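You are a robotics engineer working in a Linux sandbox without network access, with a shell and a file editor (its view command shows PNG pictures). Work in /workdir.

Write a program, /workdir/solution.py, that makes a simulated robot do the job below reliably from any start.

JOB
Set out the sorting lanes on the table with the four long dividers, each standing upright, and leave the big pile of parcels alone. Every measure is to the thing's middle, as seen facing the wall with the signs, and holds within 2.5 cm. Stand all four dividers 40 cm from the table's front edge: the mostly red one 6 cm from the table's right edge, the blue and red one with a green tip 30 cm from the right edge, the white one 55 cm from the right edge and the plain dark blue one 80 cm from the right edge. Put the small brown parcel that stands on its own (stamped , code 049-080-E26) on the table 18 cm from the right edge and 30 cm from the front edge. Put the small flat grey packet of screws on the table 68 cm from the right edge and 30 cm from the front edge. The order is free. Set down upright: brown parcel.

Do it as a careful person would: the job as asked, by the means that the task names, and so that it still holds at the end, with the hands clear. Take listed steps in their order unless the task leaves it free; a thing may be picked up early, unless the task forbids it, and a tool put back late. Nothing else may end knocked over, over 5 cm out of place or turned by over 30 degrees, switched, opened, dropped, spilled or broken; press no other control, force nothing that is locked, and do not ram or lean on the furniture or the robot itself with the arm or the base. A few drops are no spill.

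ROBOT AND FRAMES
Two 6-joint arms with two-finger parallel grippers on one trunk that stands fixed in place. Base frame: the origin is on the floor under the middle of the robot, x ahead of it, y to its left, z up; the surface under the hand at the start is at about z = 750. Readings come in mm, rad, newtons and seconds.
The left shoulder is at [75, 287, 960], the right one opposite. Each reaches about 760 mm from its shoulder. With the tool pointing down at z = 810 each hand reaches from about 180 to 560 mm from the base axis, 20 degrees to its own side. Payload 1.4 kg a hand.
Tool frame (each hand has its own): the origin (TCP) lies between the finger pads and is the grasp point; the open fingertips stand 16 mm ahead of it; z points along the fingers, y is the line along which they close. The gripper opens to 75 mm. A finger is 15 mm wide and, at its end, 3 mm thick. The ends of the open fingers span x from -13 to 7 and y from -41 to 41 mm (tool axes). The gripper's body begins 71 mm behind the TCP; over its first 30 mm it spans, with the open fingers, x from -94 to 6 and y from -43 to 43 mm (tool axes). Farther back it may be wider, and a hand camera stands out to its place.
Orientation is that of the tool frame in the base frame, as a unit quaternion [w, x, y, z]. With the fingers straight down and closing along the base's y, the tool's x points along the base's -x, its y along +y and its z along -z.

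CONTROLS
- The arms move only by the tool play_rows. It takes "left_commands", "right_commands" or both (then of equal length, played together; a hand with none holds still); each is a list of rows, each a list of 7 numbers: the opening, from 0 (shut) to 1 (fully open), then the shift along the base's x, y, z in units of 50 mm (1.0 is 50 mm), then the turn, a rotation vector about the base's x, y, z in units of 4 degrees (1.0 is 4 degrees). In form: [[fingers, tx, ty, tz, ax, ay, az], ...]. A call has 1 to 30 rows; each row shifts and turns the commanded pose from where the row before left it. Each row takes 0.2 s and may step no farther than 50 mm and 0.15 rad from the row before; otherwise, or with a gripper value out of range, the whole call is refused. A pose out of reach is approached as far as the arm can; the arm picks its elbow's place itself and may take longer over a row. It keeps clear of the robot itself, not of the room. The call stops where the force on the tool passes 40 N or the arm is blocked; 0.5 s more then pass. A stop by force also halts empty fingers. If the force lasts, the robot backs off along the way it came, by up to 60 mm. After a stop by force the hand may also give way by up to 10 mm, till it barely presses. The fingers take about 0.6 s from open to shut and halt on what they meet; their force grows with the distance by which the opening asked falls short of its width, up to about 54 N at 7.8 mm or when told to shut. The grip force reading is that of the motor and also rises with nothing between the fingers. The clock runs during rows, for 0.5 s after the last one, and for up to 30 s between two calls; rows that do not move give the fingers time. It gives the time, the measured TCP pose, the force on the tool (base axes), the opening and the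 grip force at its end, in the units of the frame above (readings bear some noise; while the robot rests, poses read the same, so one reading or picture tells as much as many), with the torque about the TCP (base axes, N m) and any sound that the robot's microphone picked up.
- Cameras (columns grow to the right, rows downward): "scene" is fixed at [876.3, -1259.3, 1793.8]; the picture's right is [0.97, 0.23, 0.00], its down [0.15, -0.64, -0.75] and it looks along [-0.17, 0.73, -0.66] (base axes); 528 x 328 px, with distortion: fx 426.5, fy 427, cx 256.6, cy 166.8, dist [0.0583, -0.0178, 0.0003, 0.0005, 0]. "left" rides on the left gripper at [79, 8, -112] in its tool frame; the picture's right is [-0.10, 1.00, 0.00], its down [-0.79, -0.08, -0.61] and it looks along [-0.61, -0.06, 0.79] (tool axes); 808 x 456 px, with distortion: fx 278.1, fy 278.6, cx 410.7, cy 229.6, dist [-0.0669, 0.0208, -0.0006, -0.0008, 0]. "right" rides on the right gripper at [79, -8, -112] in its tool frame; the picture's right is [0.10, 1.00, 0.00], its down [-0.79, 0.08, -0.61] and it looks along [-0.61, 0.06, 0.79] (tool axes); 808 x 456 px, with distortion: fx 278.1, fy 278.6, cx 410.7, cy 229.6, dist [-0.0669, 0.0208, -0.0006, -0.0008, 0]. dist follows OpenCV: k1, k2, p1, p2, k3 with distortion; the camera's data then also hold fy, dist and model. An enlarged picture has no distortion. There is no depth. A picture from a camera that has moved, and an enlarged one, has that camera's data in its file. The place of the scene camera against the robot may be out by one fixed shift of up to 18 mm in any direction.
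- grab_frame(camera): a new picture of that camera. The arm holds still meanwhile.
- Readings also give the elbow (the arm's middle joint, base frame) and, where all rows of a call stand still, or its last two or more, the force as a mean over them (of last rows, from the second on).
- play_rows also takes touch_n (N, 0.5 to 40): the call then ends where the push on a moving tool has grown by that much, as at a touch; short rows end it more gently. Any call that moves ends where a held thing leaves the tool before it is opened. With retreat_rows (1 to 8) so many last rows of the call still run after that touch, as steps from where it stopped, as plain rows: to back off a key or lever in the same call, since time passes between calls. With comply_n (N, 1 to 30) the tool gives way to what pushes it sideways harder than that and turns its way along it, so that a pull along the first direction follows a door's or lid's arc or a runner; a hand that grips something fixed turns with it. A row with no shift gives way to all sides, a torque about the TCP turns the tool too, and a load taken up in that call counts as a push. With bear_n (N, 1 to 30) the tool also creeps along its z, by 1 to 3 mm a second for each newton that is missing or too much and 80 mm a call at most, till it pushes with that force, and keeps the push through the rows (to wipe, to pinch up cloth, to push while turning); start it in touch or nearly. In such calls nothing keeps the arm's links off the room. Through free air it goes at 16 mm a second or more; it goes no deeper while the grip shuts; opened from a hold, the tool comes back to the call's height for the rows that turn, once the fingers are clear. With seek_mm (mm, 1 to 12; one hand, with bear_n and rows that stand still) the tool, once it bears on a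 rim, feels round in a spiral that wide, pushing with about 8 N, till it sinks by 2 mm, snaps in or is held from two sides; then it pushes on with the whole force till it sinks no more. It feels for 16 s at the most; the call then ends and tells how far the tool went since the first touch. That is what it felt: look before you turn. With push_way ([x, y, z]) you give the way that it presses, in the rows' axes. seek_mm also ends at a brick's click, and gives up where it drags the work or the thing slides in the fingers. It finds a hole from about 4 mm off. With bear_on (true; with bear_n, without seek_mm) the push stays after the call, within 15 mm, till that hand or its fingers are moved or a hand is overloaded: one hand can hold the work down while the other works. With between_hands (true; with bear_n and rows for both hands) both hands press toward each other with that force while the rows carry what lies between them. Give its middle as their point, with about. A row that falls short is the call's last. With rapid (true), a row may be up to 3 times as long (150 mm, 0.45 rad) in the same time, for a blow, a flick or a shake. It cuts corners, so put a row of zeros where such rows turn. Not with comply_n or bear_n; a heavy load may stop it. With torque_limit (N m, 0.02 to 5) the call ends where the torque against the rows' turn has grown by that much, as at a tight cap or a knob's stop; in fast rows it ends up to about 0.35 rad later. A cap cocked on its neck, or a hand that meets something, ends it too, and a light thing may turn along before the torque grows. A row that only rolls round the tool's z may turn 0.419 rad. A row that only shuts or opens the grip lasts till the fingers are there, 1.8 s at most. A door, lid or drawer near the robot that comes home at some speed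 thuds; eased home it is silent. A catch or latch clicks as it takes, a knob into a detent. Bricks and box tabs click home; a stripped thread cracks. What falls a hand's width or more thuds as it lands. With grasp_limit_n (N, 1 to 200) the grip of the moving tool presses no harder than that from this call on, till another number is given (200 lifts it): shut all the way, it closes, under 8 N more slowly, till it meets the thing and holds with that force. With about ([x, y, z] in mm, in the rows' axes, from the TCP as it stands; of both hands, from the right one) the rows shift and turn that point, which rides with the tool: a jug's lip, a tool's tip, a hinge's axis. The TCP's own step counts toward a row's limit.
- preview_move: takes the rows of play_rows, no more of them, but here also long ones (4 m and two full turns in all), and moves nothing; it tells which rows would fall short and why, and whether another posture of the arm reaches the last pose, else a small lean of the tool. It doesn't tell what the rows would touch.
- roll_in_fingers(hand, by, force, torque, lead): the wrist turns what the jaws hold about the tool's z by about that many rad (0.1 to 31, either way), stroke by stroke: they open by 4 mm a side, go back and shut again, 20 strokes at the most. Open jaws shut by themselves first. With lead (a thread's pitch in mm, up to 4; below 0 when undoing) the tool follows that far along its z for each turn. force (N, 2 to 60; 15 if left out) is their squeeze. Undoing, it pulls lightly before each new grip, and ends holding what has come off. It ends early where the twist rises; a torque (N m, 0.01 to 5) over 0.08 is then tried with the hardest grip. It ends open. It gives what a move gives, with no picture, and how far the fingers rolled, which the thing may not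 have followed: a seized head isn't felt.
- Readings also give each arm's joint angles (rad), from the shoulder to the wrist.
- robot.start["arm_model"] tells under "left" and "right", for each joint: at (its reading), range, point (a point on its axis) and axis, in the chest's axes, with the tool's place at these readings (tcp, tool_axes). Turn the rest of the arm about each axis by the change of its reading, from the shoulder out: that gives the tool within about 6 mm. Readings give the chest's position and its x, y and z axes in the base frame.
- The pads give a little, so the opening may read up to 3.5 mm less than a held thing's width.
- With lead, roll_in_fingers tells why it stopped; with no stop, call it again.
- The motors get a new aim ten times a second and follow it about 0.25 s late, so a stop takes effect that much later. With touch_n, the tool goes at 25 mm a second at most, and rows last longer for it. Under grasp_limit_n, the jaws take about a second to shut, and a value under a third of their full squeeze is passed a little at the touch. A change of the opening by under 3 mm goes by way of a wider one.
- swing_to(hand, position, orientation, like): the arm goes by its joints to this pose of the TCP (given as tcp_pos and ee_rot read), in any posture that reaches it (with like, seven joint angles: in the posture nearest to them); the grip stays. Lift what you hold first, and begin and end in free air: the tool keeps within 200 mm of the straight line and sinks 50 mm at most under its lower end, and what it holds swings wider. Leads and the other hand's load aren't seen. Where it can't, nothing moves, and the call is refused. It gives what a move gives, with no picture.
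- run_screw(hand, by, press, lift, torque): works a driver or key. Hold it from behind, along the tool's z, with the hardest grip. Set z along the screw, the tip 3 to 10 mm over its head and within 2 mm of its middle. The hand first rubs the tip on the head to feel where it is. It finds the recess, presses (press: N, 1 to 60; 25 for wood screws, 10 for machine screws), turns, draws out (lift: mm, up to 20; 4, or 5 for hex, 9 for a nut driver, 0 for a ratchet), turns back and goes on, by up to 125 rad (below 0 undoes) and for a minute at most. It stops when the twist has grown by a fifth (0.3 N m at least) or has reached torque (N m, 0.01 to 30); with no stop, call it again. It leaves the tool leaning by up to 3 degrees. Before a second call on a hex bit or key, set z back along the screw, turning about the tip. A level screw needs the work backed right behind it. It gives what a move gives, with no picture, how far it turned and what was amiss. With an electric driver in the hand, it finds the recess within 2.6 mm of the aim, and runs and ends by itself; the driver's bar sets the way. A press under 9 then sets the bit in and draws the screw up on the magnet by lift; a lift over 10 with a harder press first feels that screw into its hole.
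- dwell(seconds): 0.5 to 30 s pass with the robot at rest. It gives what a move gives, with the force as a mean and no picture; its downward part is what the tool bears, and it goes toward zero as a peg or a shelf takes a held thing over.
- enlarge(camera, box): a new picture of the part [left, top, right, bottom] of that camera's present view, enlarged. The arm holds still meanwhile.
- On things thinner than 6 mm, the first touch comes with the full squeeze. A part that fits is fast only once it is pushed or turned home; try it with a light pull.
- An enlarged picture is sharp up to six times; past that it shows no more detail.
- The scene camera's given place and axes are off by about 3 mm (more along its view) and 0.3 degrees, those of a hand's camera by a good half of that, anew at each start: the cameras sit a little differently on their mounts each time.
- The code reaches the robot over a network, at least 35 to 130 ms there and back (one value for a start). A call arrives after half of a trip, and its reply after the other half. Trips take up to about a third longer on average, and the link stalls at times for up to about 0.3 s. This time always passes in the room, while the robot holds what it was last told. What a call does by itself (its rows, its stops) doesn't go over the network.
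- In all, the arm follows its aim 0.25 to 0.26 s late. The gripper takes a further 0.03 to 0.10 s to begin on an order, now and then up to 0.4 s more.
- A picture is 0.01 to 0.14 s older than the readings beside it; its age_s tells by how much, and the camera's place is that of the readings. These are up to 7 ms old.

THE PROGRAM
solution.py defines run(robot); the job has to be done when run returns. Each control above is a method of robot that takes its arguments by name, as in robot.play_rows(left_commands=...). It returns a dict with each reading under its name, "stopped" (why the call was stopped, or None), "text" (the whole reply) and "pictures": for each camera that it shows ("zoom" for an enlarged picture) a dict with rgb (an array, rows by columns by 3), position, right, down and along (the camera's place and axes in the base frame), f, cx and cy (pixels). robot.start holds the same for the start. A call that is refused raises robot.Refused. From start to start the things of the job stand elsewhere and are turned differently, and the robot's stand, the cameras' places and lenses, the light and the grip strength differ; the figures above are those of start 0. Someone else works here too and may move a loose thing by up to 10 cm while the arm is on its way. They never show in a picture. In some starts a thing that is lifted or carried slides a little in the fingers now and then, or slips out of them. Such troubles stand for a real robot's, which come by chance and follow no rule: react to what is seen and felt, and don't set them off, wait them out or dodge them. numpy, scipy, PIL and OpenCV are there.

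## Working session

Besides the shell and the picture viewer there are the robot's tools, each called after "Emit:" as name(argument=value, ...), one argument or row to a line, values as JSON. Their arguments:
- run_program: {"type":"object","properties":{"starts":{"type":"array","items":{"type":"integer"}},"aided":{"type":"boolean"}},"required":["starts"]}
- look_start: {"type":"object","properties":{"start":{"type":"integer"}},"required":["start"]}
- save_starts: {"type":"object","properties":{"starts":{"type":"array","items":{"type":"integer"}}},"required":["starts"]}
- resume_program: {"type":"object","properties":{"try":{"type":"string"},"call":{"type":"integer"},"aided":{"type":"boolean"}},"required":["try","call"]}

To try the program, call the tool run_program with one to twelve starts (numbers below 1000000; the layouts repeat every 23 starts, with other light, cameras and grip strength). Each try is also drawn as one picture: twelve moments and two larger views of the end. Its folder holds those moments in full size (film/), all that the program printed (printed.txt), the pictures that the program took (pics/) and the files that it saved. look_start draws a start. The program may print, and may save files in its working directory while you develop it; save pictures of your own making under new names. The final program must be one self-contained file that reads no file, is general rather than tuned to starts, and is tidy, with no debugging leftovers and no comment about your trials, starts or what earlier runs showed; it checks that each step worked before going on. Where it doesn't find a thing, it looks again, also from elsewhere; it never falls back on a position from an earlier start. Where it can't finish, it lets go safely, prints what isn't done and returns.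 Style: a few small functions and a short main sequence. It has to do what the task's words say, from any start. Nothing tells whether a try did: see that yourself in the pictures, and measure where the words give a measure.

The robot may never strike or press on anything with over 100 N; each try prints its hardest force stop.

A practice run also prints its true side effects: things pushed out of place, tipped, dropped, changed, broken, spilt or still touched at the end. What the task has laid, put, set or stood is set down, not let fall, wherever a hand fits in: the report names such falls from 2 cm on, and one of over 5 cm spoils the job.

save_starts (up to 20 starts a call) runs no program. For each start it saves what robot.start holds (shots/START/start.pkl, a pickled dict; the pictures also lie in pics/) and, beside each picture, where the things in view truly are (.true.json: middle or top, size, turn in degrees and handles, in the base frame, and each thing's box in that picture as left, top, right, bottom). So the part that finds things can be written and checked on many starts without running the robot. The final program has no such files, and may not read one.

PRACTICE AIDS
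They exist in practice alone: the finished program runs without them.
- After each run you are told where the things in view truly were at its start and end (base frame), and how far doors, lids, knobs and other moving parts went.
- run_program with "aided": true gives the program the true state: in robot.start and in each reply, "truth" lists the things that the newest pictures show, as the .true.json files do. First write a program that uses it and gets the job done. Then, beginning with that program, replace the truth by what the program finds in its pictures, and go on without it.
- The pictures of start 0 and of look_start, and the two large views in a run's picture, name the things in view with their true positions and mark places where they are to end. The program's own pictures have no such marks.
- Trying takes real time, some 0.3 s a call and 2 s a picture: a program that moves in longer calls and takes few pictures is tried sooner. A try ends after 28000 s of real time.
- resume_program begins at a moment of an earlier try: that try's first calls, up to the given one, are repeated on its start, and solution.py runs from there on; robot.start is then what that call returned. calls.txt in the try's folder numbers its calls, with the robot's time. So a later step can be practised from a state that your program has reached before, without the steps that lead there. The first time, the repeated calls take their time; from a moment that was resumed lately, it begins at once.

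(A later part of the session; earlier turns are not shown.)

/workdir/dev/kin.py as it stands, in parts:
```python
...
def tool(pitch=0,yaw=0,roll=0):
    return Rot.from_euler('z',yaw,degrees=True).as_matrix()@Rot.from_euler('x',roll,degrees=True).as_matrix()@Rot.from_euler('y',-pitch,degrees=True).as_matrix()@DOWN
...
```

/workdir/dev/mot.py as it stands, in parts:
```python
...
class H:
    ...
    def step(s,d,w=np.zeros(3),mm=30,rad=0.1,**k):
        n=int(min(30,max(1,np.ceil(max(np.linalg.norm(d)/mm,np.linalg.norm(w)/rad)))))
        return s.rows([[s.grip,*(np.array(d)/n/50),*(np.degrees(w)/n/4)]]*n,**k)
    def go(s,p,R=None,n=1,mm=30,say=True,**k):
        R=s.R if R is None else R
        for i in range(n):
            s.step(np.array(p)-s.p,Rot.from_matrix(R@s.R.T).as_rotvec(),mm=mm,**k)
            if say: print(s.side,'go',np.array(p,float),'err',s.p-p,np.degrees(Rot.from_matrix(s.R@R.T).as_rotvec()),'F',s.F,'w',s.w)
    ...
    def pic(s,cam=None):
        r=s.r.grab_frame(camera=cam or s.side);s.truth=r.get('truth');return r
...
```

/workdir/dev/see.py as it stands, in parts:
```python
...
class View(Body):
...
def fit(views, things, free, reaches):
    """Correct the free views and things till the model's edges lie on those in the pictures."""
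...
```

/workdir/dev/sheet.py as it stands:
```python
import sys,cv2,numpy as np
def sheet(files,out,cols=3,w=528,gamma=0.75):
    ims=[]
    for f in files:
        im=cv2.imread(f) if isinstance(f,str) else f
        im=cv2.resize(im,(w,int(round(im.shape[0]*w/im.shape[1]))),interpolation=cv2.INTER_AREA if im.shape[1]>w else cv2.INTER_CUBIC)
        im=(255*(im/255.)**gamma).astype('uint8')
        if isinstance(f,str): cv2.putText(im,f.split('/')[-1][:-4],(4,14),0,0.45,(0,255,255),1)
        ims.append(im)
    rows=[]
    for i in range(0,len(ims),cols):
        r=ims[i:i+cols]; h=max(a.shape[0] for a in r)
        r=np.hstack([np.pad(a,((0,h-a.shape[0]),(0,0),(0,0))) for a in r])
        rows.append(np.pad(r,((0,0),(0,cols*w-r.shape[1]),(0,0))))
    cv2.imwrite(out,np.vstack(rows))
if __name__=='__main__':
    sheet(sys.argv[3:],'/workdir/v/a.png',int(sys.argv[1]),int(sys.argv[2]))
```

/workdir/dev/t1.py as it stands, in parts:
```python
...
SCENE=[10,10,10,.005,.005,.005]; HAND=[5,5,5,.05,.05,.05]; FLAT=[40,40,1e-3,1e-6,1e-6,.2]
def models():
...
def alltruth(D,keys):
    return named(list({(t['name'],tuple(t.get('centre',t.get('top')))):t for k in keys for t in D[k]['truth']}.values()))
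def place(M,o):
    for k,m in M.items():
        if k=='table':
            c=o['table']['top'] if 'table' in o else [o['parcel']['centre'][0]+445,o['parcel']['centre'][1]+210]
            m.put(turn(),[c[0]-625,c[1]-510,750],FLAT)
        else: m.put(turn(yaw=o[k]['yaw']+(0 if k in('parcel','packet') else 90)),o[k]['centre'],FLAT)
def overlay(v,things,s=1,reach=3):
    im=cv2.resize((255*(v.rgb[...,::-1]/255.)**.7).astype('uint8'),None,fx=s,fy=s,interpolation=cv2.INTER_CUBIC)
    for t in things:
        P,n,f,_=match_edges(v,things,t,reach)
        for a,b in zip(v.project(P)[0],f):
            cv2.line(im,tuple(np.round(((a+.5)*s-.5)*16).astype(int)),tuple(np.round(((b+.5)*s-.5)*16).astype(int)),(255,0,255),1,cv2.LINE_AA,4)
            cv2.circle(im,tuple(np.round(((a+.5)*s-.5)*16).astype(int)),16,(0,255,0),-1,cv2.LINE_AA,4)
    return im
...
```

```bash
cd /workdir; cat > dev/t3.py <<'EOF'
from t1 import *
def load(s,keys=('scene','right','left')):
    D=pickle.load(open(f'runs/020_start{s}/data.pkl','rb')); o=alltruth(D,['scene','left','right'])
    M=models(); place(M,o); things=list(M.values())
    V=[View(D[k],SCENE if k=='scene' else HAND) for k in keys]
    fit(V,things,V,[50,35,20,10,5,4]); return V,M,things
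V,M,things=load(0)
def ray(v,uv,sc):
    d=v.R@np.linalg.inv(v.K)@np.r_[np.array(uv)/sc,1]; return v.t,d/np.linalg.norm(d)
def tri(*rs):
    A=sum(np.eye(3)-np.outer(d,d) for o,d in rs); p=np.linalg.solve(A,sum((np.eye(3)-np.outer(d,d))@o for o,d in rs)); return p,[np.linalg.norm(np.cross(p-o,d)) for o,d in rs]
print(tri(ray(V[0],(268,535),2.6515),ray(V[1],(460,60),1.7327)))
print(tri(ray(V[0],(265,503),2.6515),ray(V[1],(393,33),1.7327)))
V,M,things=load(11)
sheet([overlay(v,things,2,12) for v in V[:2]],'v/a.png',2,1000,1)
EOF
python3 dev/t3.py
```

```text
(array([ 165.3, -431.6,  796.8]), [np.float64(1.3897360640107863), np.float64(1.3897360640106178)])
(array([ 169.8, -432.9,  853.8]), [np.float64(4.790585800615002), np.float64(4.7905858006148305)])
```

View /workdir/v/a.png

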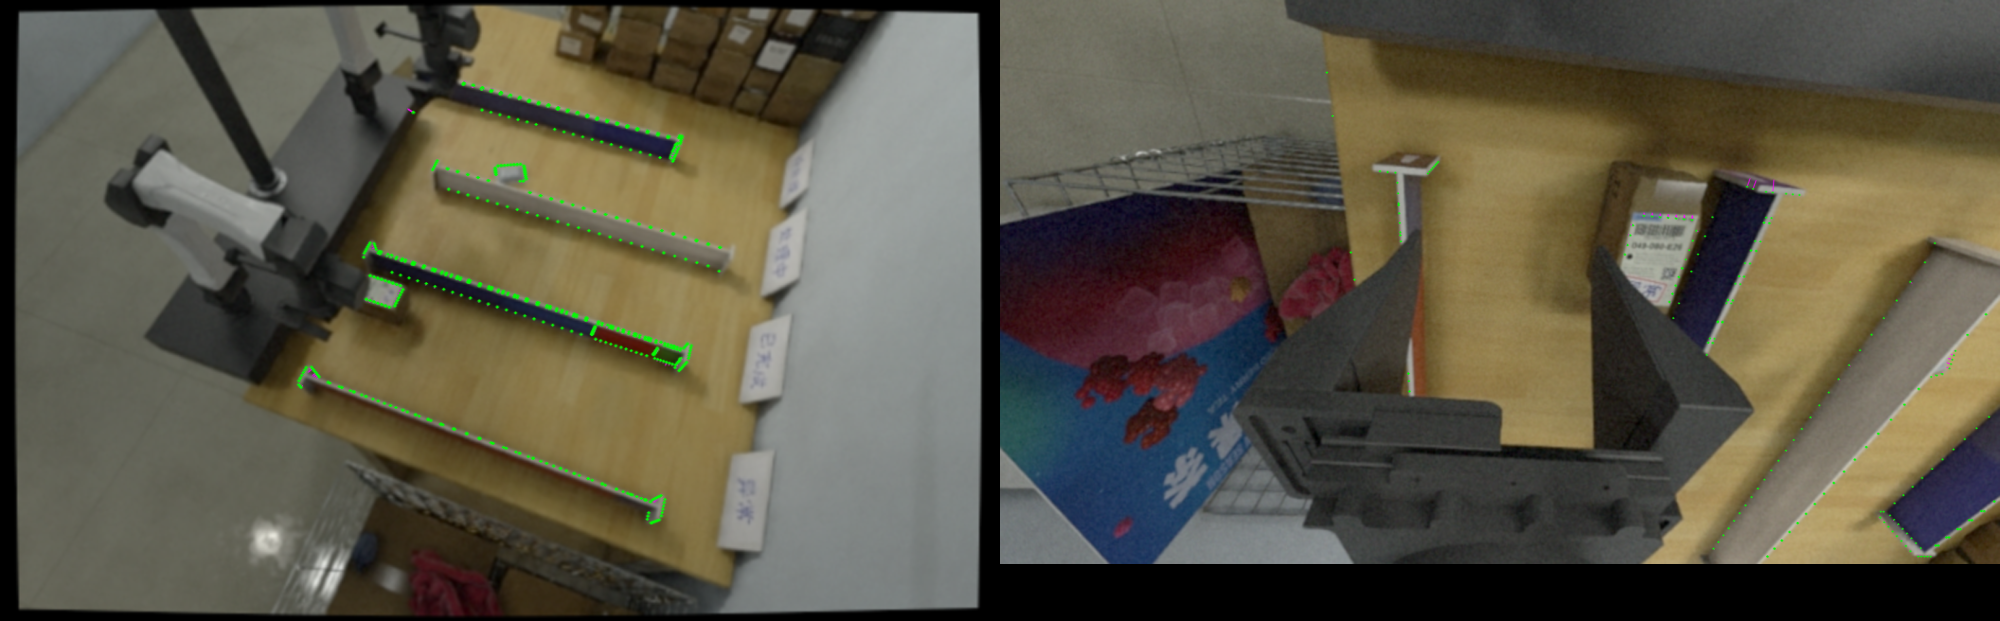

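```bash
cd /workdir; cp solution.py dev/collect1.py; cat > solution.py <<'EOF'
import sys; sys.path.insert(0,'/workdir/dev')
from mot import *
def run(robot):
    h=H(robot,'left')
    def tr(tag):
        t=[t for t in h.pic('scene')['truth'] if t['name']=='divider' and 0<t['centre'][1]<250]
        print(tag,'hand',h.p,'w',h.w,h.F,'div',[(x['centre'],x['yaw'],x['tilt']) for x in t]); return t[0]['centre']
    c=tr('start')
    h.go([480,c[1],900],tool(20),say=False); h.go([480,c[1],795],tool(20),n=2,say=False)
    for w in (14,7):
        h.grip=w/75; h.step([0,0,0])
    z=lambda a:np.array([0,0,np.radians(a)])
    h.step([0,0,0],z(6)); h.step([0,8,0],z(1)); tr('twist')
    for i in range(3): h.step([-8,0,0],z(1),mm=4); tr('pull')
    h.grip=0.6;h.step([0,0,0]); h.go(h.p+[0,0,90],say=False);tr('open')
EOF
```

```text
(no output)
```

Emit:
run_program(
  starts=[2,6],
  aided=true,
)

```text
start 2: the program ran to its end; ended at 14 s after 18 calls; force stops 0; side effects: none; picture: runs/021_start2/film.png
truly, at the start (base frame, mm): divider middle [625.0, -279.0, 786.0], turned -90.0 degrees; sorting table top [745.0, 0.0, 750.0], turned -90.0 degrees; parcel middle [300.0, -210.0, 790.0], turned 0.0 degrees; green-tipped divider middle [534.0, -4.0, 786.0], turned -90.0 degrees; divider middle [537.0, 72.0, 786.0], turned -90.0 degrees; screw packet middle [385.0, 236.0, 758.0], turned 82.0 degrees; divider middle [566.0, 392.0, 786.0], turned -90.0 degrees
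truly, at the end (base frame, mm): divider middle [625.0, -279.0, 786.0], turned -90.0 degrees; sorting table top [745.0, 0.0, 750.0], turned -90.0 degrees; parcel middle [300.0, -210.0, 790.0], turned 0.0 degrees; green-tipped divider middle [534.0, -4.0, 786.0], turned -90.0 degrees; divider middle [526.0, 82.0, 786.0], turned -89.0 degrees; screw packet middle [385.0, 236.0, 758.0], turned 82.0 degrees; divider middle [566.0, 392.0, 786.0], turned -90.0 degrees
start hand [304.8 137.4 981.6] w 75.0 [-0.6 -0.3 -0.2] div [([537.0, 72.0, 786.0], -90.0, 0)]
twist hand [480.3  78.8 790.7] w 6.0 [ 0.7 -0.8  0. ] div [([538.0, 74.0, 786.0], -90.0, 0)]
pull hand [474.4  80.  787.3] w 6.2 [-2.7  2.2  0.8] div [([534.0, 77.0, 786.0], -90.0, 0)]
pull hand [470.2  81.8 786.9] w 6.4 [ 4.2 -1.6  0.2] div [([530.0, 80.0, 786.0], -90.0, 0)]
pull hand [465.9  83.3 787.4] w 6.6 [ 5.1 -2.5 -0.6] div [([526.0, 82.0, 786.0], -89.0, 1)]
open hand [454.4  87.  870.7] w 44.6 [-0.4  1.2 -2.7] div [([526.0, 82.0, 786.0], -89.0, 0)]

start 6: the program ran to its end; ended at 15 s after 18 calls; force stops 0; side effects: none; picture: runs/021_start6/film.png
truly, at the start (base frame, mm): divider middle [642.0, -386.0, 786.0], turned -90.0 degrees; sorting table top [745.0, 0.0, 750.0], turned -90.0 degrees; parcel middle [300.0, -210.0, 790.0], turned 0.0 degrees; green-tipped divider middle [646.0, -50.0, 786.0], turned -90.0 degrees; divider middle [537.0, 126.0, 786.0], turned -90.0 degrees; screw packet middle [419.0, 282.0, 758.0], turned 37.0 degrees; divider middle [639.0, 399.0, 786.0], turned -90.0 degrees
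truly, at the end (base frame, mm): divider middle [642.0, -386.0, 786.0], turned -90.0 degrees; sorting table top [745.0, 0.0, 750.0], turned -90.0 degrees; parcel middle [300.0, -210.0, 790.0], turned 0.0 degrees; green-tipped divider middle [646.0, -50.0, 786.0], turned -90.0 degrees; divider middle [532.0, 147.0, 786.0], turned -85.0 degrees; screw packet middle [419.0, 282.0, 758.0], turned 37.0 degrees; divider middle [639.0, 399.0, 786.0], turned -90.0 degrees
start hand [311.6 117.3 985.2] w 74.9 [ 0.2  0.7 -0.1] div [([537.0, 126.0, 786.0], -90.0, 0)]
twist hand [479.5 132.  790.5] w 7.6 [ 2.  -1.5  1.8] div [([537.0, 132.0, 786.0], -91.0, 0)]
pull hand [470.4 135.  783.1] w 7.3 [ 4.  -1.6 -0.6] div [([535.0, 143.0, 786.0], -85.0, 0)]
pull hand [462.  136.8 783.2] w 7.3 [ 5.3 -1.5 -2.4] div [([533.0, 146.0, 786.0], -85.0, 0)]
pull hand [453.1 137.3 782.6] w 7.3 [ 6.5 -2.2 -2.5] div [([532.0, 147.0, 786.0], -85.0, 0)]
open hand [452.1 137.8 870. ] w 45.2 [-4.6  2.4 -1.9] div [([532.0, 147.0, 786.0], -85.0, 0)]
```

```bash
cd /workdir; sed -i 's/for i in range(3): h.step(\[-8,0,0\],z(1),mm=4)/for i in range(6): h.step([-12,3,0],z(.3),mm=4)/; s/h.step(\[0,0,0\],z(6))/h.step([0,0,0],z(5))/' solution.py; sed -i "s/print(tag,'hand',h.p,'w',h.w,h.F,'div',\[(x\['centre'\],x\['yaw'\],x\['tilt'\]) for x in t\])/print(tag,h.p,h.w,h.F,t[0]['centre'],t[0]['yaw'])/" solution.py; sed -i "s/h.grip=0.6;h.step(\[0,0,0\]);/h.grip=0.6;h.step([0,0,0]);h.go([300,c[1],900],tool(-15),n=2,say=False) if h.go(h.p+[0,0,90],say=False) is None else 0;h.pic();/" solution.py
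```

```text
(no output)
```

Emit:
run_program(
  starts=[2],
  aided=true,
)

```text
start 2: the program ran to its end; ended at 23 s after 28 calls; force stops 0; side effects: none; picture: runs/022_start2/film.png
truly, at the start (base frame, mm): divider middle [625.0, -279.0, 786.0], turned -90.0 degrees; sorting table top [745.0, 0.0, 750.0], turned -90.0 degrees; parcel middle [300.0, -210.0, 790.0], turned 0.0 degrees; green-tipped divider middle [534.0, -4.0, 786.0], turned -90.0 degrees; divider middle [537.0, 72.0, 786.0], turned -90.0 degrees; screw packet middle [385.0, 236.0, 758.0], turned 82.0 degrees; divider middle [566.0, 392.0, 786.0], turned -90.0 degrees
truly, at the end (base frame, mm): divider middle [625.0, -279.0, 786.0], turned -90.0 degrees; sorting table top [745.0, 0.0, 750.0], turned -90.0 degrees; parcel middle [300.0, -210.0, 790.0], turned 0.0 degrees; green-tipped divider middle [534.0, -4.0, 786.0], turned -90.0 degrees; divider middle [526.0, 101.0, 786.0], turned -89.0 degrees; screw packet middle [385.0, 236.0, 758.0], turned 82.0 degrees; divider middle [566.0, 392.0, 786.0], turned -90.0 degrees
start [304.8 137.4 981.6] 75.0 [-0.6 -0.3 -0.2] [537.0, 72.0, 786.0] -90.0
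twist [479.9  77.3 789.8] 6.0 [ 2.5 -2.4  0.2] [537.0, 72.0, 786.0] -91.0
pull [465.1  84.8 783.1] 6.1 [ 8.3 -4.4 -2.6] [529.0, 81.0, 786.0] -91.0
pull [458.1  88.3 784. ] 6.0 [ 5.  -2.  -1.1] [526.0, 86.0, 786.0] -90.0
pull [448.   92.7 785. ] 6.1 [ 5.5 -1.6 -2.1] [526.0, 91.0, 786.0] -90.0
pull [435.2  95.5 785.3] 6.1 [ 1.2 -0.3 -2.1] [526.0, 94.0, 786.0] -90.0
pull [425.5  98.3 786. ] 6.1 [ 4.8 -1.9 -1.3] [526.0, 97.0, 786.0] -89.0
pull [411.5 101.5 785.2] 6.1 [ 5.2 -2.1 -1.4] [526.0, 101.0, 786.0] -89.0
open [298.3  72.4 951.2] 45.1 [-0.1  0.9 -2.1] [526.0, 101.0, 786.0] -89.0
```

```bash
cd /workdir; ls; ls dev runs | head -100; cat dev/see.py
```

```text
dev
pics
runs
shots
solution.py
start0
v
dev:
__pycache__
cam.py
cls.py
cnt
collect1.py
colstat.py
kin.py
mot.py
see.py
sheet.py
t1.py
t2.py
t3.py

runs:
003_start4
005_start0
006_start0
007_start0
007_start23
007_start46
007_start69
007_start92
008_start0
008_start115
008_start23
008_start46
008_start69
008_start92
009_start0
009_start115
009_start23
009_start46
009_start69
009_start92
010_start46
011_start0
011_start23
012_start0
012_start23
013_start23
014_start0
014_start115
014_start23
014_start46
014_start69
014_start92
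015_start23
016_start0
016_start23
016_start46
016_start69
017_start0
017_start115
017_start23
017_start46
017_start69
017_start92
018_start0
018_start23
018_start46
019_start0
019_start115
019_start23
019_start46
019_start69
019_start92
020_start0
020_start1
020_start10
020_start11
020_start2
020_start3
020_start4
020_start5
020_start6
020_start7
020_start8
020_start9
021_start2
021_start6
022_start2
import cv2
import numpy as np
from scipy.spatial.transform import Rotation

TABLE_Z = 750.0
WOOD, RED, BLUE, GREEN, WHITE, DARK, BROWN, OTHER, UNKNOWN = range(9)
# log red/green, log blue/green and log brightness against the table's wood, and the brightness spread
TONES = np.array([(0, 0, -0.1, 0.45), (1.1, 0.3, -1.1, 0.6), (-0.22, 1.15, -0.8, 0.6),
                  (-0.65, -0.9, -1.0, 0.6), (-0.14, 0.45, 0.2, 0.45), (-0.18, 0.52, -1.3, 0.45),
                  (0.11, -0.05, -1.15, 0.35)], np.float32)
BLOOM = 0.25
GRID = 5.0
GRID_XY = np.stack(np.meshgrid(np.arange(-100, 1200, GRID), np.arange(-700, 750, GRID), indexing="ij"), -1)


def turn(roll=0.0, pitch=0.0, yaw=0.0):
    return Rotation.from_euler("xyz", [roll, pitch, yaw], degrees=True).as_matrix()


def tone_maps(rgb):
    """For each pixel, how likely it is of each tone; the table's wood is the white balance."""
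    image = cv2.GaussianBlur(rgb.astype(np.float32), (0, 0), 0.6)
    r, g, b = image.transpose(2, 0, 1)
    wood = (r > g) & (r < 1.45 * g) & (b < 0.8 * g) & (g > 20)
    wood &= g > np.percentile(g[wood], 30)
    logs = np.log(image + 4)
    logs -= np.median(logs[wood], 0)
    u, v, light = logs[..., :1] - logs[..., 1:2], logs[..., 2:] - logs[..., 1:2], logs.mean(2, keepdims=True)
    far = ((u - TONES[:, 0]) ** 2 + (v - TONES[:, 1]) ** 2) / 0.17 ** 2 + ((light - TONES[:, 2]) / TONES[:, 3]) ** 2
    odds = np.exp(-0.5 * (far - far.min(2, keepdims=True)))
    return odds / odds.sum(2, keepdims=True)


def sample(image, uv):
    return cv2.remap(image, np.clip(uv, -9, 9999).astype(np.float32), None, cv2.INTER_LINEAR)


class Body:
    """A pose (R, t) that a fit may correct, by about `spread` (3 shifts in mm, 3 turns in rad)."""

    def put(self, R, t, spread):
        self.R, self.t, self.spread, self.fix = R, np.array(t, float), np.array(spread, float), np.zeros(6)

    def nudge(self, step):
        self.R, self.t = Rotation.from_rotvec(step[3:]).as_matrix() @ self.R, self.t + step[:3]
        self.fix = self.fix + step


class View(Body):
    def __init__(self, picture, spread):
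        self.K = np.array([[picture["f"], 0, picture["cx"]], [0, picture.get("fy", picture["f"]), picture["cy"]], [0, 0, 1]])
        rgb = cv2.undistort(np.ascontiguousarray(picture["rgb"]), self.K, np.array(picture.get("dist", np.zeros(5)), float))
        self.tones, self.rgb = tone_maps(rgb), cv2.GaussianBlur(rgb.astype(np.float32), (0, 0), 0.5)
        self.put(np.array([picture["right"], picture["down"], picture["along"]]).T, picture["position"], spread)

    def project(self, points):
        p = (points - self.t) @ self.R @ self.K.T
        depth = np.maximum(p[..., 2:], 1e-3)
        return p[..., :2] / depth, depth[..., 0]

    def cast(self, uv, things):
        """The tone and the thing (its number, or -1) that the model shows at these pixels."""
        rays = (np.c_[uv, np.ones(len(uv))] @ np.linalg.inv(self.K).T @ self.R.T).astype(np.float32)
        nearest, tone, owner = np.full(len(uv), np.inf), np.full(len(uv), OTHER), np.full(len(uv), -1)
        for number, thing in enumerate(things):
            eye, slope = thing.local(self.t), 1 / ((rays @ thing.R).T + 1e-9)
            for box in thing.boxes(eye):
                a, b = (box[0:6:2] - eye)[:, None] * slope, (box[1:6:2] - eye)[:, None] * slope
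                enter, leave = np.minimum(a, b).max(0), np.maximum(a, b).min(0)
                hit = (enter < leave) & (enter > 0) & (enter < nearest)
                nearest[hit], tone[hit], owner[hit] = enter[hit], box[6], number
        return tone, owner


class Thing(Body):
    """Boxes (x from, to, y from, to, z from, to, tone) about the thing's middle."""

    def __init__(self, name, parts, mirrored=False):
        self.name, self.parts, self.mirrored = name, np.array(parts, float), mirrored

    def local(self, points):
        return (points - self.t) @ self.R

    def boxes(self, eye):
        if self.mirrored and eye[1] > 0:
            return self.parts[:, [1, 0, 2, 3, 4, 5, 6]] * [-1, -1, 1, 1, 1, 1, 1]
        return self.parts

    def edges(self, eye):
        """Points along the boxes' edges and the edges' directions, in the base frame."""
        points, ways = [], []
        for box in self.boxes(self.local(eye)):
            limits = box[:6].reshape(3, 2)
            for axis, (low, high) in enumerate(limits):
                if high - low > 20 and box[6] != UNKNOWN:
                    along = np.linspace(low, high, int(np.sqrt(high - low)) + 2)[1:-1]
                    grid = np.meshgrid(*[along if k == axis else limits[k] for k in range(3)])
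                    points.append(np.stack(grid, -1).reshape(-1, 3))
                    ways.append(np.tile(np.eye(3)[axis], (len(points[-1]), 1)))
        return np.vstack(points) @ self.R.T + self.t, np.vstack(ways) @ self.R.T


def divider(name, bands):
    parts, low = [(-360, 360, -2.5, 2.5, 33.5, 34, WHITE)], -360
    for high, tone in bands:
        parts.append((low, high, -2.5, 2.5, -37.3, 33.5, tone))
        low = high
    for x in (-363, 363):
        outer = x + np.sign(x) * 3
        parts += [(x - 3, x + 3, -21, 21, -36, 36, WHITE), (outer - 0.1, outer + 0.1, -20, 20, -35, 35, UNKNOWN)]
    return Thing(name, parts, mirrored=True)


def match_edges(view, things, thing, reach):
    """Where the picture shows the thing's edges, within `reach` mm of the model: points, image normals, offsets."""
    points, ways = thing.edges(view.t)
    uv, depth = view.project(points)
    along = view.project(points + ways)[0] - uv
    normals = along[:, ::-1] * [1, -1] / (np.linalg.norm(along, axis=1, keepdims=True) + 1e-9)
    keep = (depth > 40) & (uv > 3).all(1) & (uv < np.array(view.tones.shape[1::-1]) - 4).all(1)
    points, uv, depth, normals = points[keep], uv[keep], depth[keep], normals[keep]
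    tones, owners = (part.reshape(2, -1) for part in view.cast(np.r_[uv - 0.5 * normals, uv + 0.5 * normals], things))
    tones[tones == BROWN] = WOOD
    keep = (tones[0] != tones[1]) & (tones != UNKNOWN).all(0) & (owners == things.index(thing)).any(0)
    points, uv, depth, normals, tones = points[keep], uv[keep], depth[keep], normals[keep], tones[:, keep]
    if not len(points):
        return points, normals, uv, 0
    reach = np.clip(reach * view.K[0, 0] / depth, 2.5, 45)[:, None]
    steps = np.arange(-int(reach.max()) - 3, int(reach.max()) + 4)
    seen = sample(view.tones, uv[:, None] + steps[:, None] * normals[:, None])
    seen[..., WOOD] += seen[..., BROWN]
    sides = [np.take_along_axis(seen, np.minimum(tone, BROWN)[:, None, None], 2)[..., 0] for tone in tones]
    for k in (0, 1):
        rest = seen[..., :DARK].sum(2) - sides[1 - k]
        sides[k] = np.where((tones[k] == OTHER)[:, None], rest, sides[k])
    rise = cv2.filter2D(sides[1] - sides[0], -1, np.array([[-0.4, -0.6, 0, 0.6, 0.4]], np.float32))
    best = np.where(np.abs(steps) <= reach, rise - 0.3 * np.abs(steps) / reach, -9).argmax(1)
    good = rise[np.arange(len(best)), best] > 1.1
    uv = uv + steps[best, None] * normals
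    fine = np.arange(-2.5, 2.6, 0.5)
    colours = sample(view.rgb, uv[:, None] + fine[:, None] * normals[:, None])
    change = ((colours[:, 2:] - colours[:, :-2]) * (colours[:, -3:-2] - colours[:, 2:3])).sum(2)
    weights = np.maximum(change - 0.6 * change.max(1, keepdims=True), 1e-6)
    bloom = BLOOM * np.diff((tones == WHITE) * 1.0, axis=0)[0]
    uv = uv + (weights @ fine[1:-1] / weights.sum(1) + bloom)[:, None] * normals
    return points[good], normals[good], uv[good], len(good)


def fit(views, things, free, reaches):
    """Correct the free views and things till the model's edges lie on those in the pictures."""
    for reach in reaches:
        matches = [(view, thing, *match_edges(view, things, thing, reach)[:3])
                   for view in views for thing in things if view in free or thing in free]
        for scale in (reach / 3, reach / 6, reach / 12):
            spread = np.concatenate([body.spread for body in free])
            normal, pull = np.diag(spread ** -2.0), -np.concatenate([body.fix for body in free]) / spread ** 2
            for view, thing, points, normals, found in matches:
                uv, depth = view.project(points)
                miss = ((found - uv) * normals).sum(1)
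                slope = (normals @ view.K[:2] - (normals * uv).sum(1)[:, None] * [0, 0, 1]) @ view.R.T / depth[:, None]
                jacobian = np.zeros((len(miss), len(free), 6))
                for body, sign in ((thing, 1), (view, -1)):
                    if body in free:
                        jacobian[:, free.index(body)] = sign * np.c_[slope, np.cross(points - body.t, slope)]
                jacobian = jacobian.reshape(len(miss), 6 * len(free))
                noise = np.maximum(scale * view.K[0, 0] / depth, 0.7)
                weight = 0.1 / (noise ** 2 + miss ** 2)
                normal += jacobian.T @ (jacobian * weight[:, None])
                pull += jacobian.T @ (weight * miss)
            for body, step in zip(free, np.linalg.solve(normal, pull).reshape(-1, 6)):
                before = body.R, body.t
                body.nudge(step)
                for match in matches:
                    if match[1] is body:
                        match[2][:] = (match[2] - before[1]) @ before[0] @ body.R.T + body.t
```

```bash
cd /workdir; cat dev/t1.py; cat dev/mot.py; cat dev/kin.py; cat dev/collect1.py; cat dev/colstat.py; cat dev/sheet.py
```

```text
import sys,time; sys.path.insert(0,'/workdir/dev')
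from see import *
import pickle
from sheet import sheet
np.set_printoptions(precision=1,suppress=True,linewidth=170)
SCENE=[10,10,10,.005,.005,.005]; HAND=[5,5,5,.05,.05,.05]; FLAT=[40,40,1e-3,1e-6,1e-6,.2]
def models():
    return dict(table=Thing('table',[(0,1200,0,1700,-2.5,-2,WOOD),(0.2,1200,0.2,1700,-40,-2.5,UNKNOWN),(900,1300,-20,1800,-40,1,UNKNOWN),(-20,1300,1200,1800,-40,1,UNKNOWN)]),
      red=divider('red',[(284,RED),(360,BLUE)]),green=divider('green',[(170,BLUE),(308,RED),(360,GREEN)]),white=divider('white',[(360,WHITE)]),blue=divider('blue',[(360,BLUE)]),
      parcel=Thing('parcel',[(-65,65,-33,33,-40,39,BROWN),(-32,58,-28,28,39,40,WHITE)]),packet=Thing('packet',[(-38,38,-28.5,28.5,-1,0,WHITE)]))
def named(T):
    d=sorted([t for t in T if t['name']=='divider'],key=lambda t:t['centre'][1])
    o={'red':d[0],'white':d[1],'blue':d[2]} if len(d)==3 else {}
    for t in T:
        for a,b in (('green','green'),('parcel','parcel'),('screw','packet'),('sorting','table')):
            if t['name'].startswith(a):o[b]=t
    return o
def alltruth(D,keys):
    return named(list({(t['name'],tuple(t.get('centre',t.get('top')))):t for k in keys for t in D[k]['truth']}.values()))
def place(M,o):
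    for k,m in M.items():
        if k=='table':
            c=o['table']['top'] if 'table' in o else [o['parcel']['centre'][0]+445,o['parcel']['centre'][1]+210]
            m.put(turn(),[c[0]-625,c[1]-510,750],FLAT)
        else: m.put(turn(yaw=o[k]['yaw']+(0 if k in('parcel','packet') else 90)),o[k]['centre'],FLAT)
def overlay(v,things,s=1,reach=3):
    im=cv2.resize((255*(v.rgb[...,::-1]/255.)**.7).astype('uint8'),None,fx=s,fy=s,interpolation=cv2.INTER_CUBIC)
    for t in things:
        P,n,f,_=match_edges(v,things,t,reach)
        for a,b in zip(v.project(P)[0],f):
            cv2.line(im,tuple(np.round(((a+.5)*s-.5)*16).astype(int)),tuple(np.round(((b+.5)*s-.5)*16).astype(int)),(255,0,255),1,cv2.LINE_AA,4)
            cv2.circle(im,tuple(np.round(((a+.5)*s-.5)*16).astype(int)),16,(0,255,0),-1,cv2.LINE_AA,4)
    return im
if __name__=='__main__':
  for s in map(int,sys.argv[1:]):
    D=pickle.load(open(f'runs/020_start{s}/data.pkl','rb')); o=alltruth(D,['scene','left','right'])
    M=models(); place(M,o); things=list(M.values())
    V=[View(D['scene'],SCENE),View(D['right'],HAND),View(D['left'],HAND)]
    t=time.time(); fit(V,things,V,[50,35,20,10,5]); t1=time.time()
    fit(V,things,V+things,[10,5,3,3]); 
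    print(s,np.array([v.fix[2] for v in V]),end='')
    tb=M['table']; T0=models(); place(T0,o)
    print('   tab',tb.fix[:2],*[f"{m.name} {(tb.local(m.t)-T0['table'].local(T0[m.name].t))[:2]}" for m in things[1:]])
  sheet([overlay(v,things,2) for v in V],'v/a.png',1,1400,1)
import numpy as np, pickle
from scipy.spatial.transform import Rotation as Rot
from kin import tool
np.set_printoptions(precision=1,suppress=True,linewidth=170)
class H:
    def __init__(s,robot,side):
        s.r=robot;s.side=side;s.grip=1.0;s.take(robot.start)
    def take(s,rep):
        s.rep=rep;s.p=np.array(rep[s.side+'_tcp_pos']);s.R=Rot.from_quat(rep[s.side+'_ee_rot'],scalar_first=True).as_matrix()
        s.w=rep[s.side+'_width'];s.F=np.array(rep[s.side+'_wrist_force'])
    def rows(s,rows,**k):
        rep=s.r.play_rows(**{s.side+'_commands':[list(map(float,r)) for r in rows]},**k);s.take(rep)
        if rep['stopped']: print('   STOP',rep['stopped'])
        return rep
    def step(s,d,w=np.zeros(3),mm=30,rad=0.1,**k):
        n=int(min(30,max(1,np.ceil(max(np.linalg.norm(d)/mm,np.linalg.norm(w)/rad)))))
        return s.rows([[s.grip,*(np.array(d)/n/50),*(np.degrees(w)/n/4)]]*n,**k)
    def go(s,p,R=None,n=1,mm=30,say=True,**k):
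        R=s.R if R is None else R
        for i in range(n):
            s.step(np.array(p)-s.p,Rot.from_matrix(R@s.R.T).as_rotvec(),mm=mm,**k)
            if say: print(s.side,'go',np.array(p,float),'err',s.p-p,np.degrees(Rot.from_matrix(s.R@R.T).as_rotvec()),'F',s.F,'w',s.w)
    def jaws(s,g,**k):
        s.grip=g;s.rows([[g,0,0,0,0,0,0]]*2,**k);print('jaws',s.w,s.rep[s.side+'_gripper_force'],s.p,s.F)
    def pic(s,cam=None):
        r=s.r.grab_frame(camera=cam or s.side);s.truth=r.get('truth');return r
def show(rep,name=''):
    for t in rep['truth']:
        if name in t['name'] and 'centre' in t: print('    ',t['name'],t['centre'],t['yaw'],t['tilt'],t['foot_top_z'])
import numpy as np, pickle
from scipy.spatial.transform import Rotation as Rot
J=[0,1,3,4,5,6]
class Arm:
    def __init__(s,start,side):
        m=start['arm_model'][side]
        s.at=np.array(m['at'])[J]; s.ax=np.array(m['axis'])[J]; s.ax/=np.linalg.norm(s.ax,axis=1)[:,None]
        s.pt=np.array(m['point'])[J]+start['chest position']; s.rng=np.array(m['range'])[J]
        s.tcp=np.array(m['tcp'])+start['chest position']; s.R0=np.array(m['tool_axes']).T
    def fk(s,q):
        R=np.eye(3);t=np.zeros(3);A=[];P=[]
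        for a,p,d in zip(s.ax,s.pt,q-s.at):
            A.append(R@a);P.append(R@p+t)
            Ri=Rot.from_rotvec(a*d).as_matrix()
            t=t+R@(p-Ri@p);R=R@Ri
        return R@s.tcp+t,R@s.R0,np.array(A),np.array(P)
    def ik(s,p,R,q=None):
        q=s.at.copy() if q is None else q.copy()
        for i in range(60):
            pp,RR,A,P=s.fk(q)
            e=np.r_[(p-pp)/200,Rot.from_matrix(R@RR.T).as_rotvec()]
            if np.linalg.norm(e)<1e-3: break
            Jm=np.vstack([np.cross(A,pp-P).T/200,A.T])
            dq=np.linalg.solve(Jm.T@Jm+1e-3*np.eye(6),Jm.T@e)
            q=np.clip(q+dq*min(1,0.4/np.abs(dq).max()),s.rng[:,0],s.rng[:,1])
        return q,np.linalg.norm(e)
DOWN=np.diag([-1.,1,-1])
def tool(pitch=0,yaw=0,roll=0):
    return Rot.from_euler('z',yaw,degrees=True).as_matrix()@Rot.from_euler('x',roll,degrees=True).as_matrix()@Rot.from_euler('y',-pitch,degrees=True).as_matrix()@DOWN
if __name__=='__main__':
    st=pickle.load(open('shots/0/start.pkl','rb'))
    a=Arm(st,'right')
    np.set_printoptions(precision=2,suppress=True,linewidth=150)
    print(a.fk(np.array([0,0,1.57,1.57,1.57,0]))[3])
    for pitch in (-20,0,15,30,45,60):
        print('pitch',pitch, tool(pitch)[:,2])
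        for y in (-560,-500,-300,-100,0,100,200):
            ok=[x for x in range(100,850,10) if a.ik(np.array([x,y,800.]),tool(pitch))[1]<5e-3]
            print('  y',y,(ok[0],ok[-1]) if ok else None)
import sys; sys.path.insert(0,'/workdir/dev')
from mot import *
from cam import proj
def run(robot):
    R=H(robot,'right');L=H(robot,'left'); out={}
    def pic(tag,cam,h=None):
        r=robot.grab_frame(camera=cam); p=r['pictures'][cam]
        out[tag]=dict(p,truth=r['truth'],tcp=None if h is None else (h.p,h.R,h.w)); return out[tag]
    def zoom(tag,cam,p,P,half):
        u,v=proj(p,P); Hh,W=p['rgb'].shape[:2]; hv=half*Hh/W
        u=np.clip(u,half,W-half);v=np.clip(v,hv,Hh-hv)
        out[tag]=robot.enlarge(camera=cam,box=[int(u-half),int(v-hv),int(u+half),int(v+hv)])['pictures']['zoom']
    R.go(R.p*[1,1,0]+[0,0,985],say=False); L.go(L.p*[1,1,0]+[0,0,1000],say=False)
    R.go([250,-300,985],tool(-10),n=2,say=False); L.go([270,250,1010],tool(5),n=2,say=False)
    s=pic('scene','scene'); pic('right','right',R); pic('left','left',L)
    T={t['name']:t for k in ('scene','right','left') for t in out[k]['truth']}
    top=T['sorting table']['top'] if 'sorting table' in T else None
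    if top: zoom('corner','scene',{k:np.array(v) if isinstance(v,list) else v for k,v in s.items()},[top[0]-500,top[1]-480,750],60)
    c=np.array(T['parcel']['centre'])
    R.go([c[0],c[1],920],tool(0),n=2,say=False); pic('parcel1','right',R)
    R.go([c[0],c[1],865],tool(0),n=2,say=False); pic('parcel2','right',R)
    t=T['screw packet']; c=np.array(t['centre']); yaw=(t['yaw']+90)%180-90
    L.go([c[0],c[1],920],tool(0,yaw),n=2,say=False); pic('packet1','left',L)
    if not any(t.get('tilt',0) and t['centre'][1]>0 for t in s['truth']):
        L.go([c[0],c[1],850],tool(0,yaw),n=2,say=False); pic('packet2','left',L); L.go([c[0],c[1],920],say=False)
    c=np.array(T['green-tipped divider']['centre'])
    R.go(R.p+[0,0,60],say=False); L.go([270,250,1010],tool(5),n=2,say=False)
    R.go([500,c[1],920],tool(20),say=False);R.go([500,c[1],865],tool(20),n=2,say=False); pic('cage','right',R); pic('scene2','scene')
    pickle.dump(out,open('data.pkl','wb'))
import sys,os; sys.path.insert(0,'/workdir/dev')
from cam import *
np.set_printoptions(precision=2,suppress=True,linewidth=150)
S=sorted(int(s) for s in os.listdir('/workdir/shots'))
def named(s):
    T=truth(s); d=sorted([t for t in T if t['name']=='divider'],key=lambda t:t['centre'][1])
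    o={'red':d[0],'white':d[1],'blue':d[2]} if len(d)==3 else {}
    if s%23==4: o['white'],o['blue']=sorted(d[1:],key=lambda t:t['tilt'])
    for t in T:
        if t['name'].startswith('green'):o['green']=t
        if t['name']=='parcel':o['parcel']=t
        if t['name'].startswith('screw'):o['packet']=t
        if t['name'].startswith('sorting'):o['table']=t
    return o
if __name__=='__main__':
  out={}
  for s in S:
    o=named(s)
    if len(o)<7: print(s,o.keys());continue
    p=load(f'/workdir/shots/{s}/pics/000_scene.png'); im=cv2.GaussianBlur(p['rgb'].astype('float32'),(0,0),0.7)
    def at(P):
        uv=np.round(proj(p,P)).astype(int); ok=(uv[:,0]>=0)&(uv[:,0]<528)&(uv[:,1]>=0)&(uv[:,1]<328)
        return im[uv[ok,1],uv[ok,0]]
    g=np.mgrid[250:1000:20,-450:550:20].reshape(2,-1).T
    w=np.median(at(np.c_[g,np.full(len(g),750)]),0)
    sg=1 if p['position'][1]<0 else -1
    def add(k,P):
        c=at(np.array(P,float))
        if len(c)==0: return
        f=np.log(np.median(c,0)+4)-np.log(w+4); out.setdefault(k,[]).append([f[0]-f[1],f[2]-f[1],f.mean()])
    out.setdefault('woodrgb',[]).append(w)
    for k,segs in dict(red=[('red',-300,250),('redtip',310,345)],green=[('gblue',-330,-30),('gblue2',50,130),('gred',190,280),('ggreen',325,345)],white=[('white',-250,300)],blue=[('blue',-300,100),('blue2',180,330)]).items():
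        t=o[k]
        if t['tilt']: continue
        for n,a,b in segs: add(n,[np.array(t['centre'])+[sg*x,0,0] for x in np.linspace(a,b,20)])
    add('packet',[np.array(o['packet']['centre'])+[0,0,8]])
    add('label',[np.array(o['parcel']['centre'])+[x,y,40] for x in range(-5,50,10) for y in (-10,0,10)])
    add('brown',[np.array(o['parcel']['centre'])+[x,-34*sg,0] for x in range(-40,50,10)])
  for k,v in out.items():
    v=np.array(v); print(k.ljust(8),np.percentile(v,10,axis=0),np.median(v,0),np.percentile(v,90,axis=0))
import sys,cv2,numpy as np
def sheet(files,out,cols=3,w=528,gamma=0.75):
    ims=[]
    for f in files:
        im=cv2.imread(f) if isinstance(f,str) else f
        im=cv2.resize(im,(w,int(round(im.shape[0]*w/im.shape[1]))),interpolation=cv2.INTER_AREA if im.shape[1]>w else cv2.INTER_CUBIC)
        im=(255*(im/255.)**gamma).astype('uint8')
        if isinstance(f,str): cv2.putText(im,f.split('/')[-1][:-4],(4,14),0,0.45,(0,255,255),1)
        ims.append(im)
    rows=[]
    for i in range(0,len(ims),cols):
        r=ims[i:i+cols]; h=max(a.shape[0] for a in r)
        r=np.hstack([np.pad(a,((0,h-a.shape[0]),(0,0),(0,0))) for a in r])
        rows.append(np.pad(r,((0,0),(0,cols*w-r.shape[1]),(0,0))))
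    cv2.imwrite(out,np.vstack(rows))
if __name__=='__main__':
    sheet(sys.argv[3:],'/workdir/v/a.png',int(sys.argv[1]),int(sys.argv[2]))
```

```bash
cd /workdir; python3 dev/sheet.py 3 600 runs/020_start{0,4,9,11}/pics/*_{scene,right,left}.png 2>&1 | tail -1; ls runs/020_start0/pics; python3 - <<'E'
import pickle,sys
sys.path.insert(0,'dev')
from sheet import sheet
ims=[]
for s in (0,4,9,11):
    D=pickle.load(open(f'runs/020_start{s}/data.pkl','rb'))
    ims+=[D[k]['rgb'][...,::-1].copy() for k in ('scene','right','left')]
sheet(ims,'v/a.png',3,620)
E
```

```text
000_left.json
000_left.png
000_right.json
000_right.png
000_scene.json
000_scene.png
008_scene.json
008_scene.png
009_right.json
009_right.png
010_left.json
010_left.png
011_zoom.json
011_zoom.png
014_right.json
014_right.png
017_right.json
017_right.png
021_left.json
021_left.png
024_left.json
024_left.png
034_right.json
034_right.png
035_scene.json
035_scene.png
```

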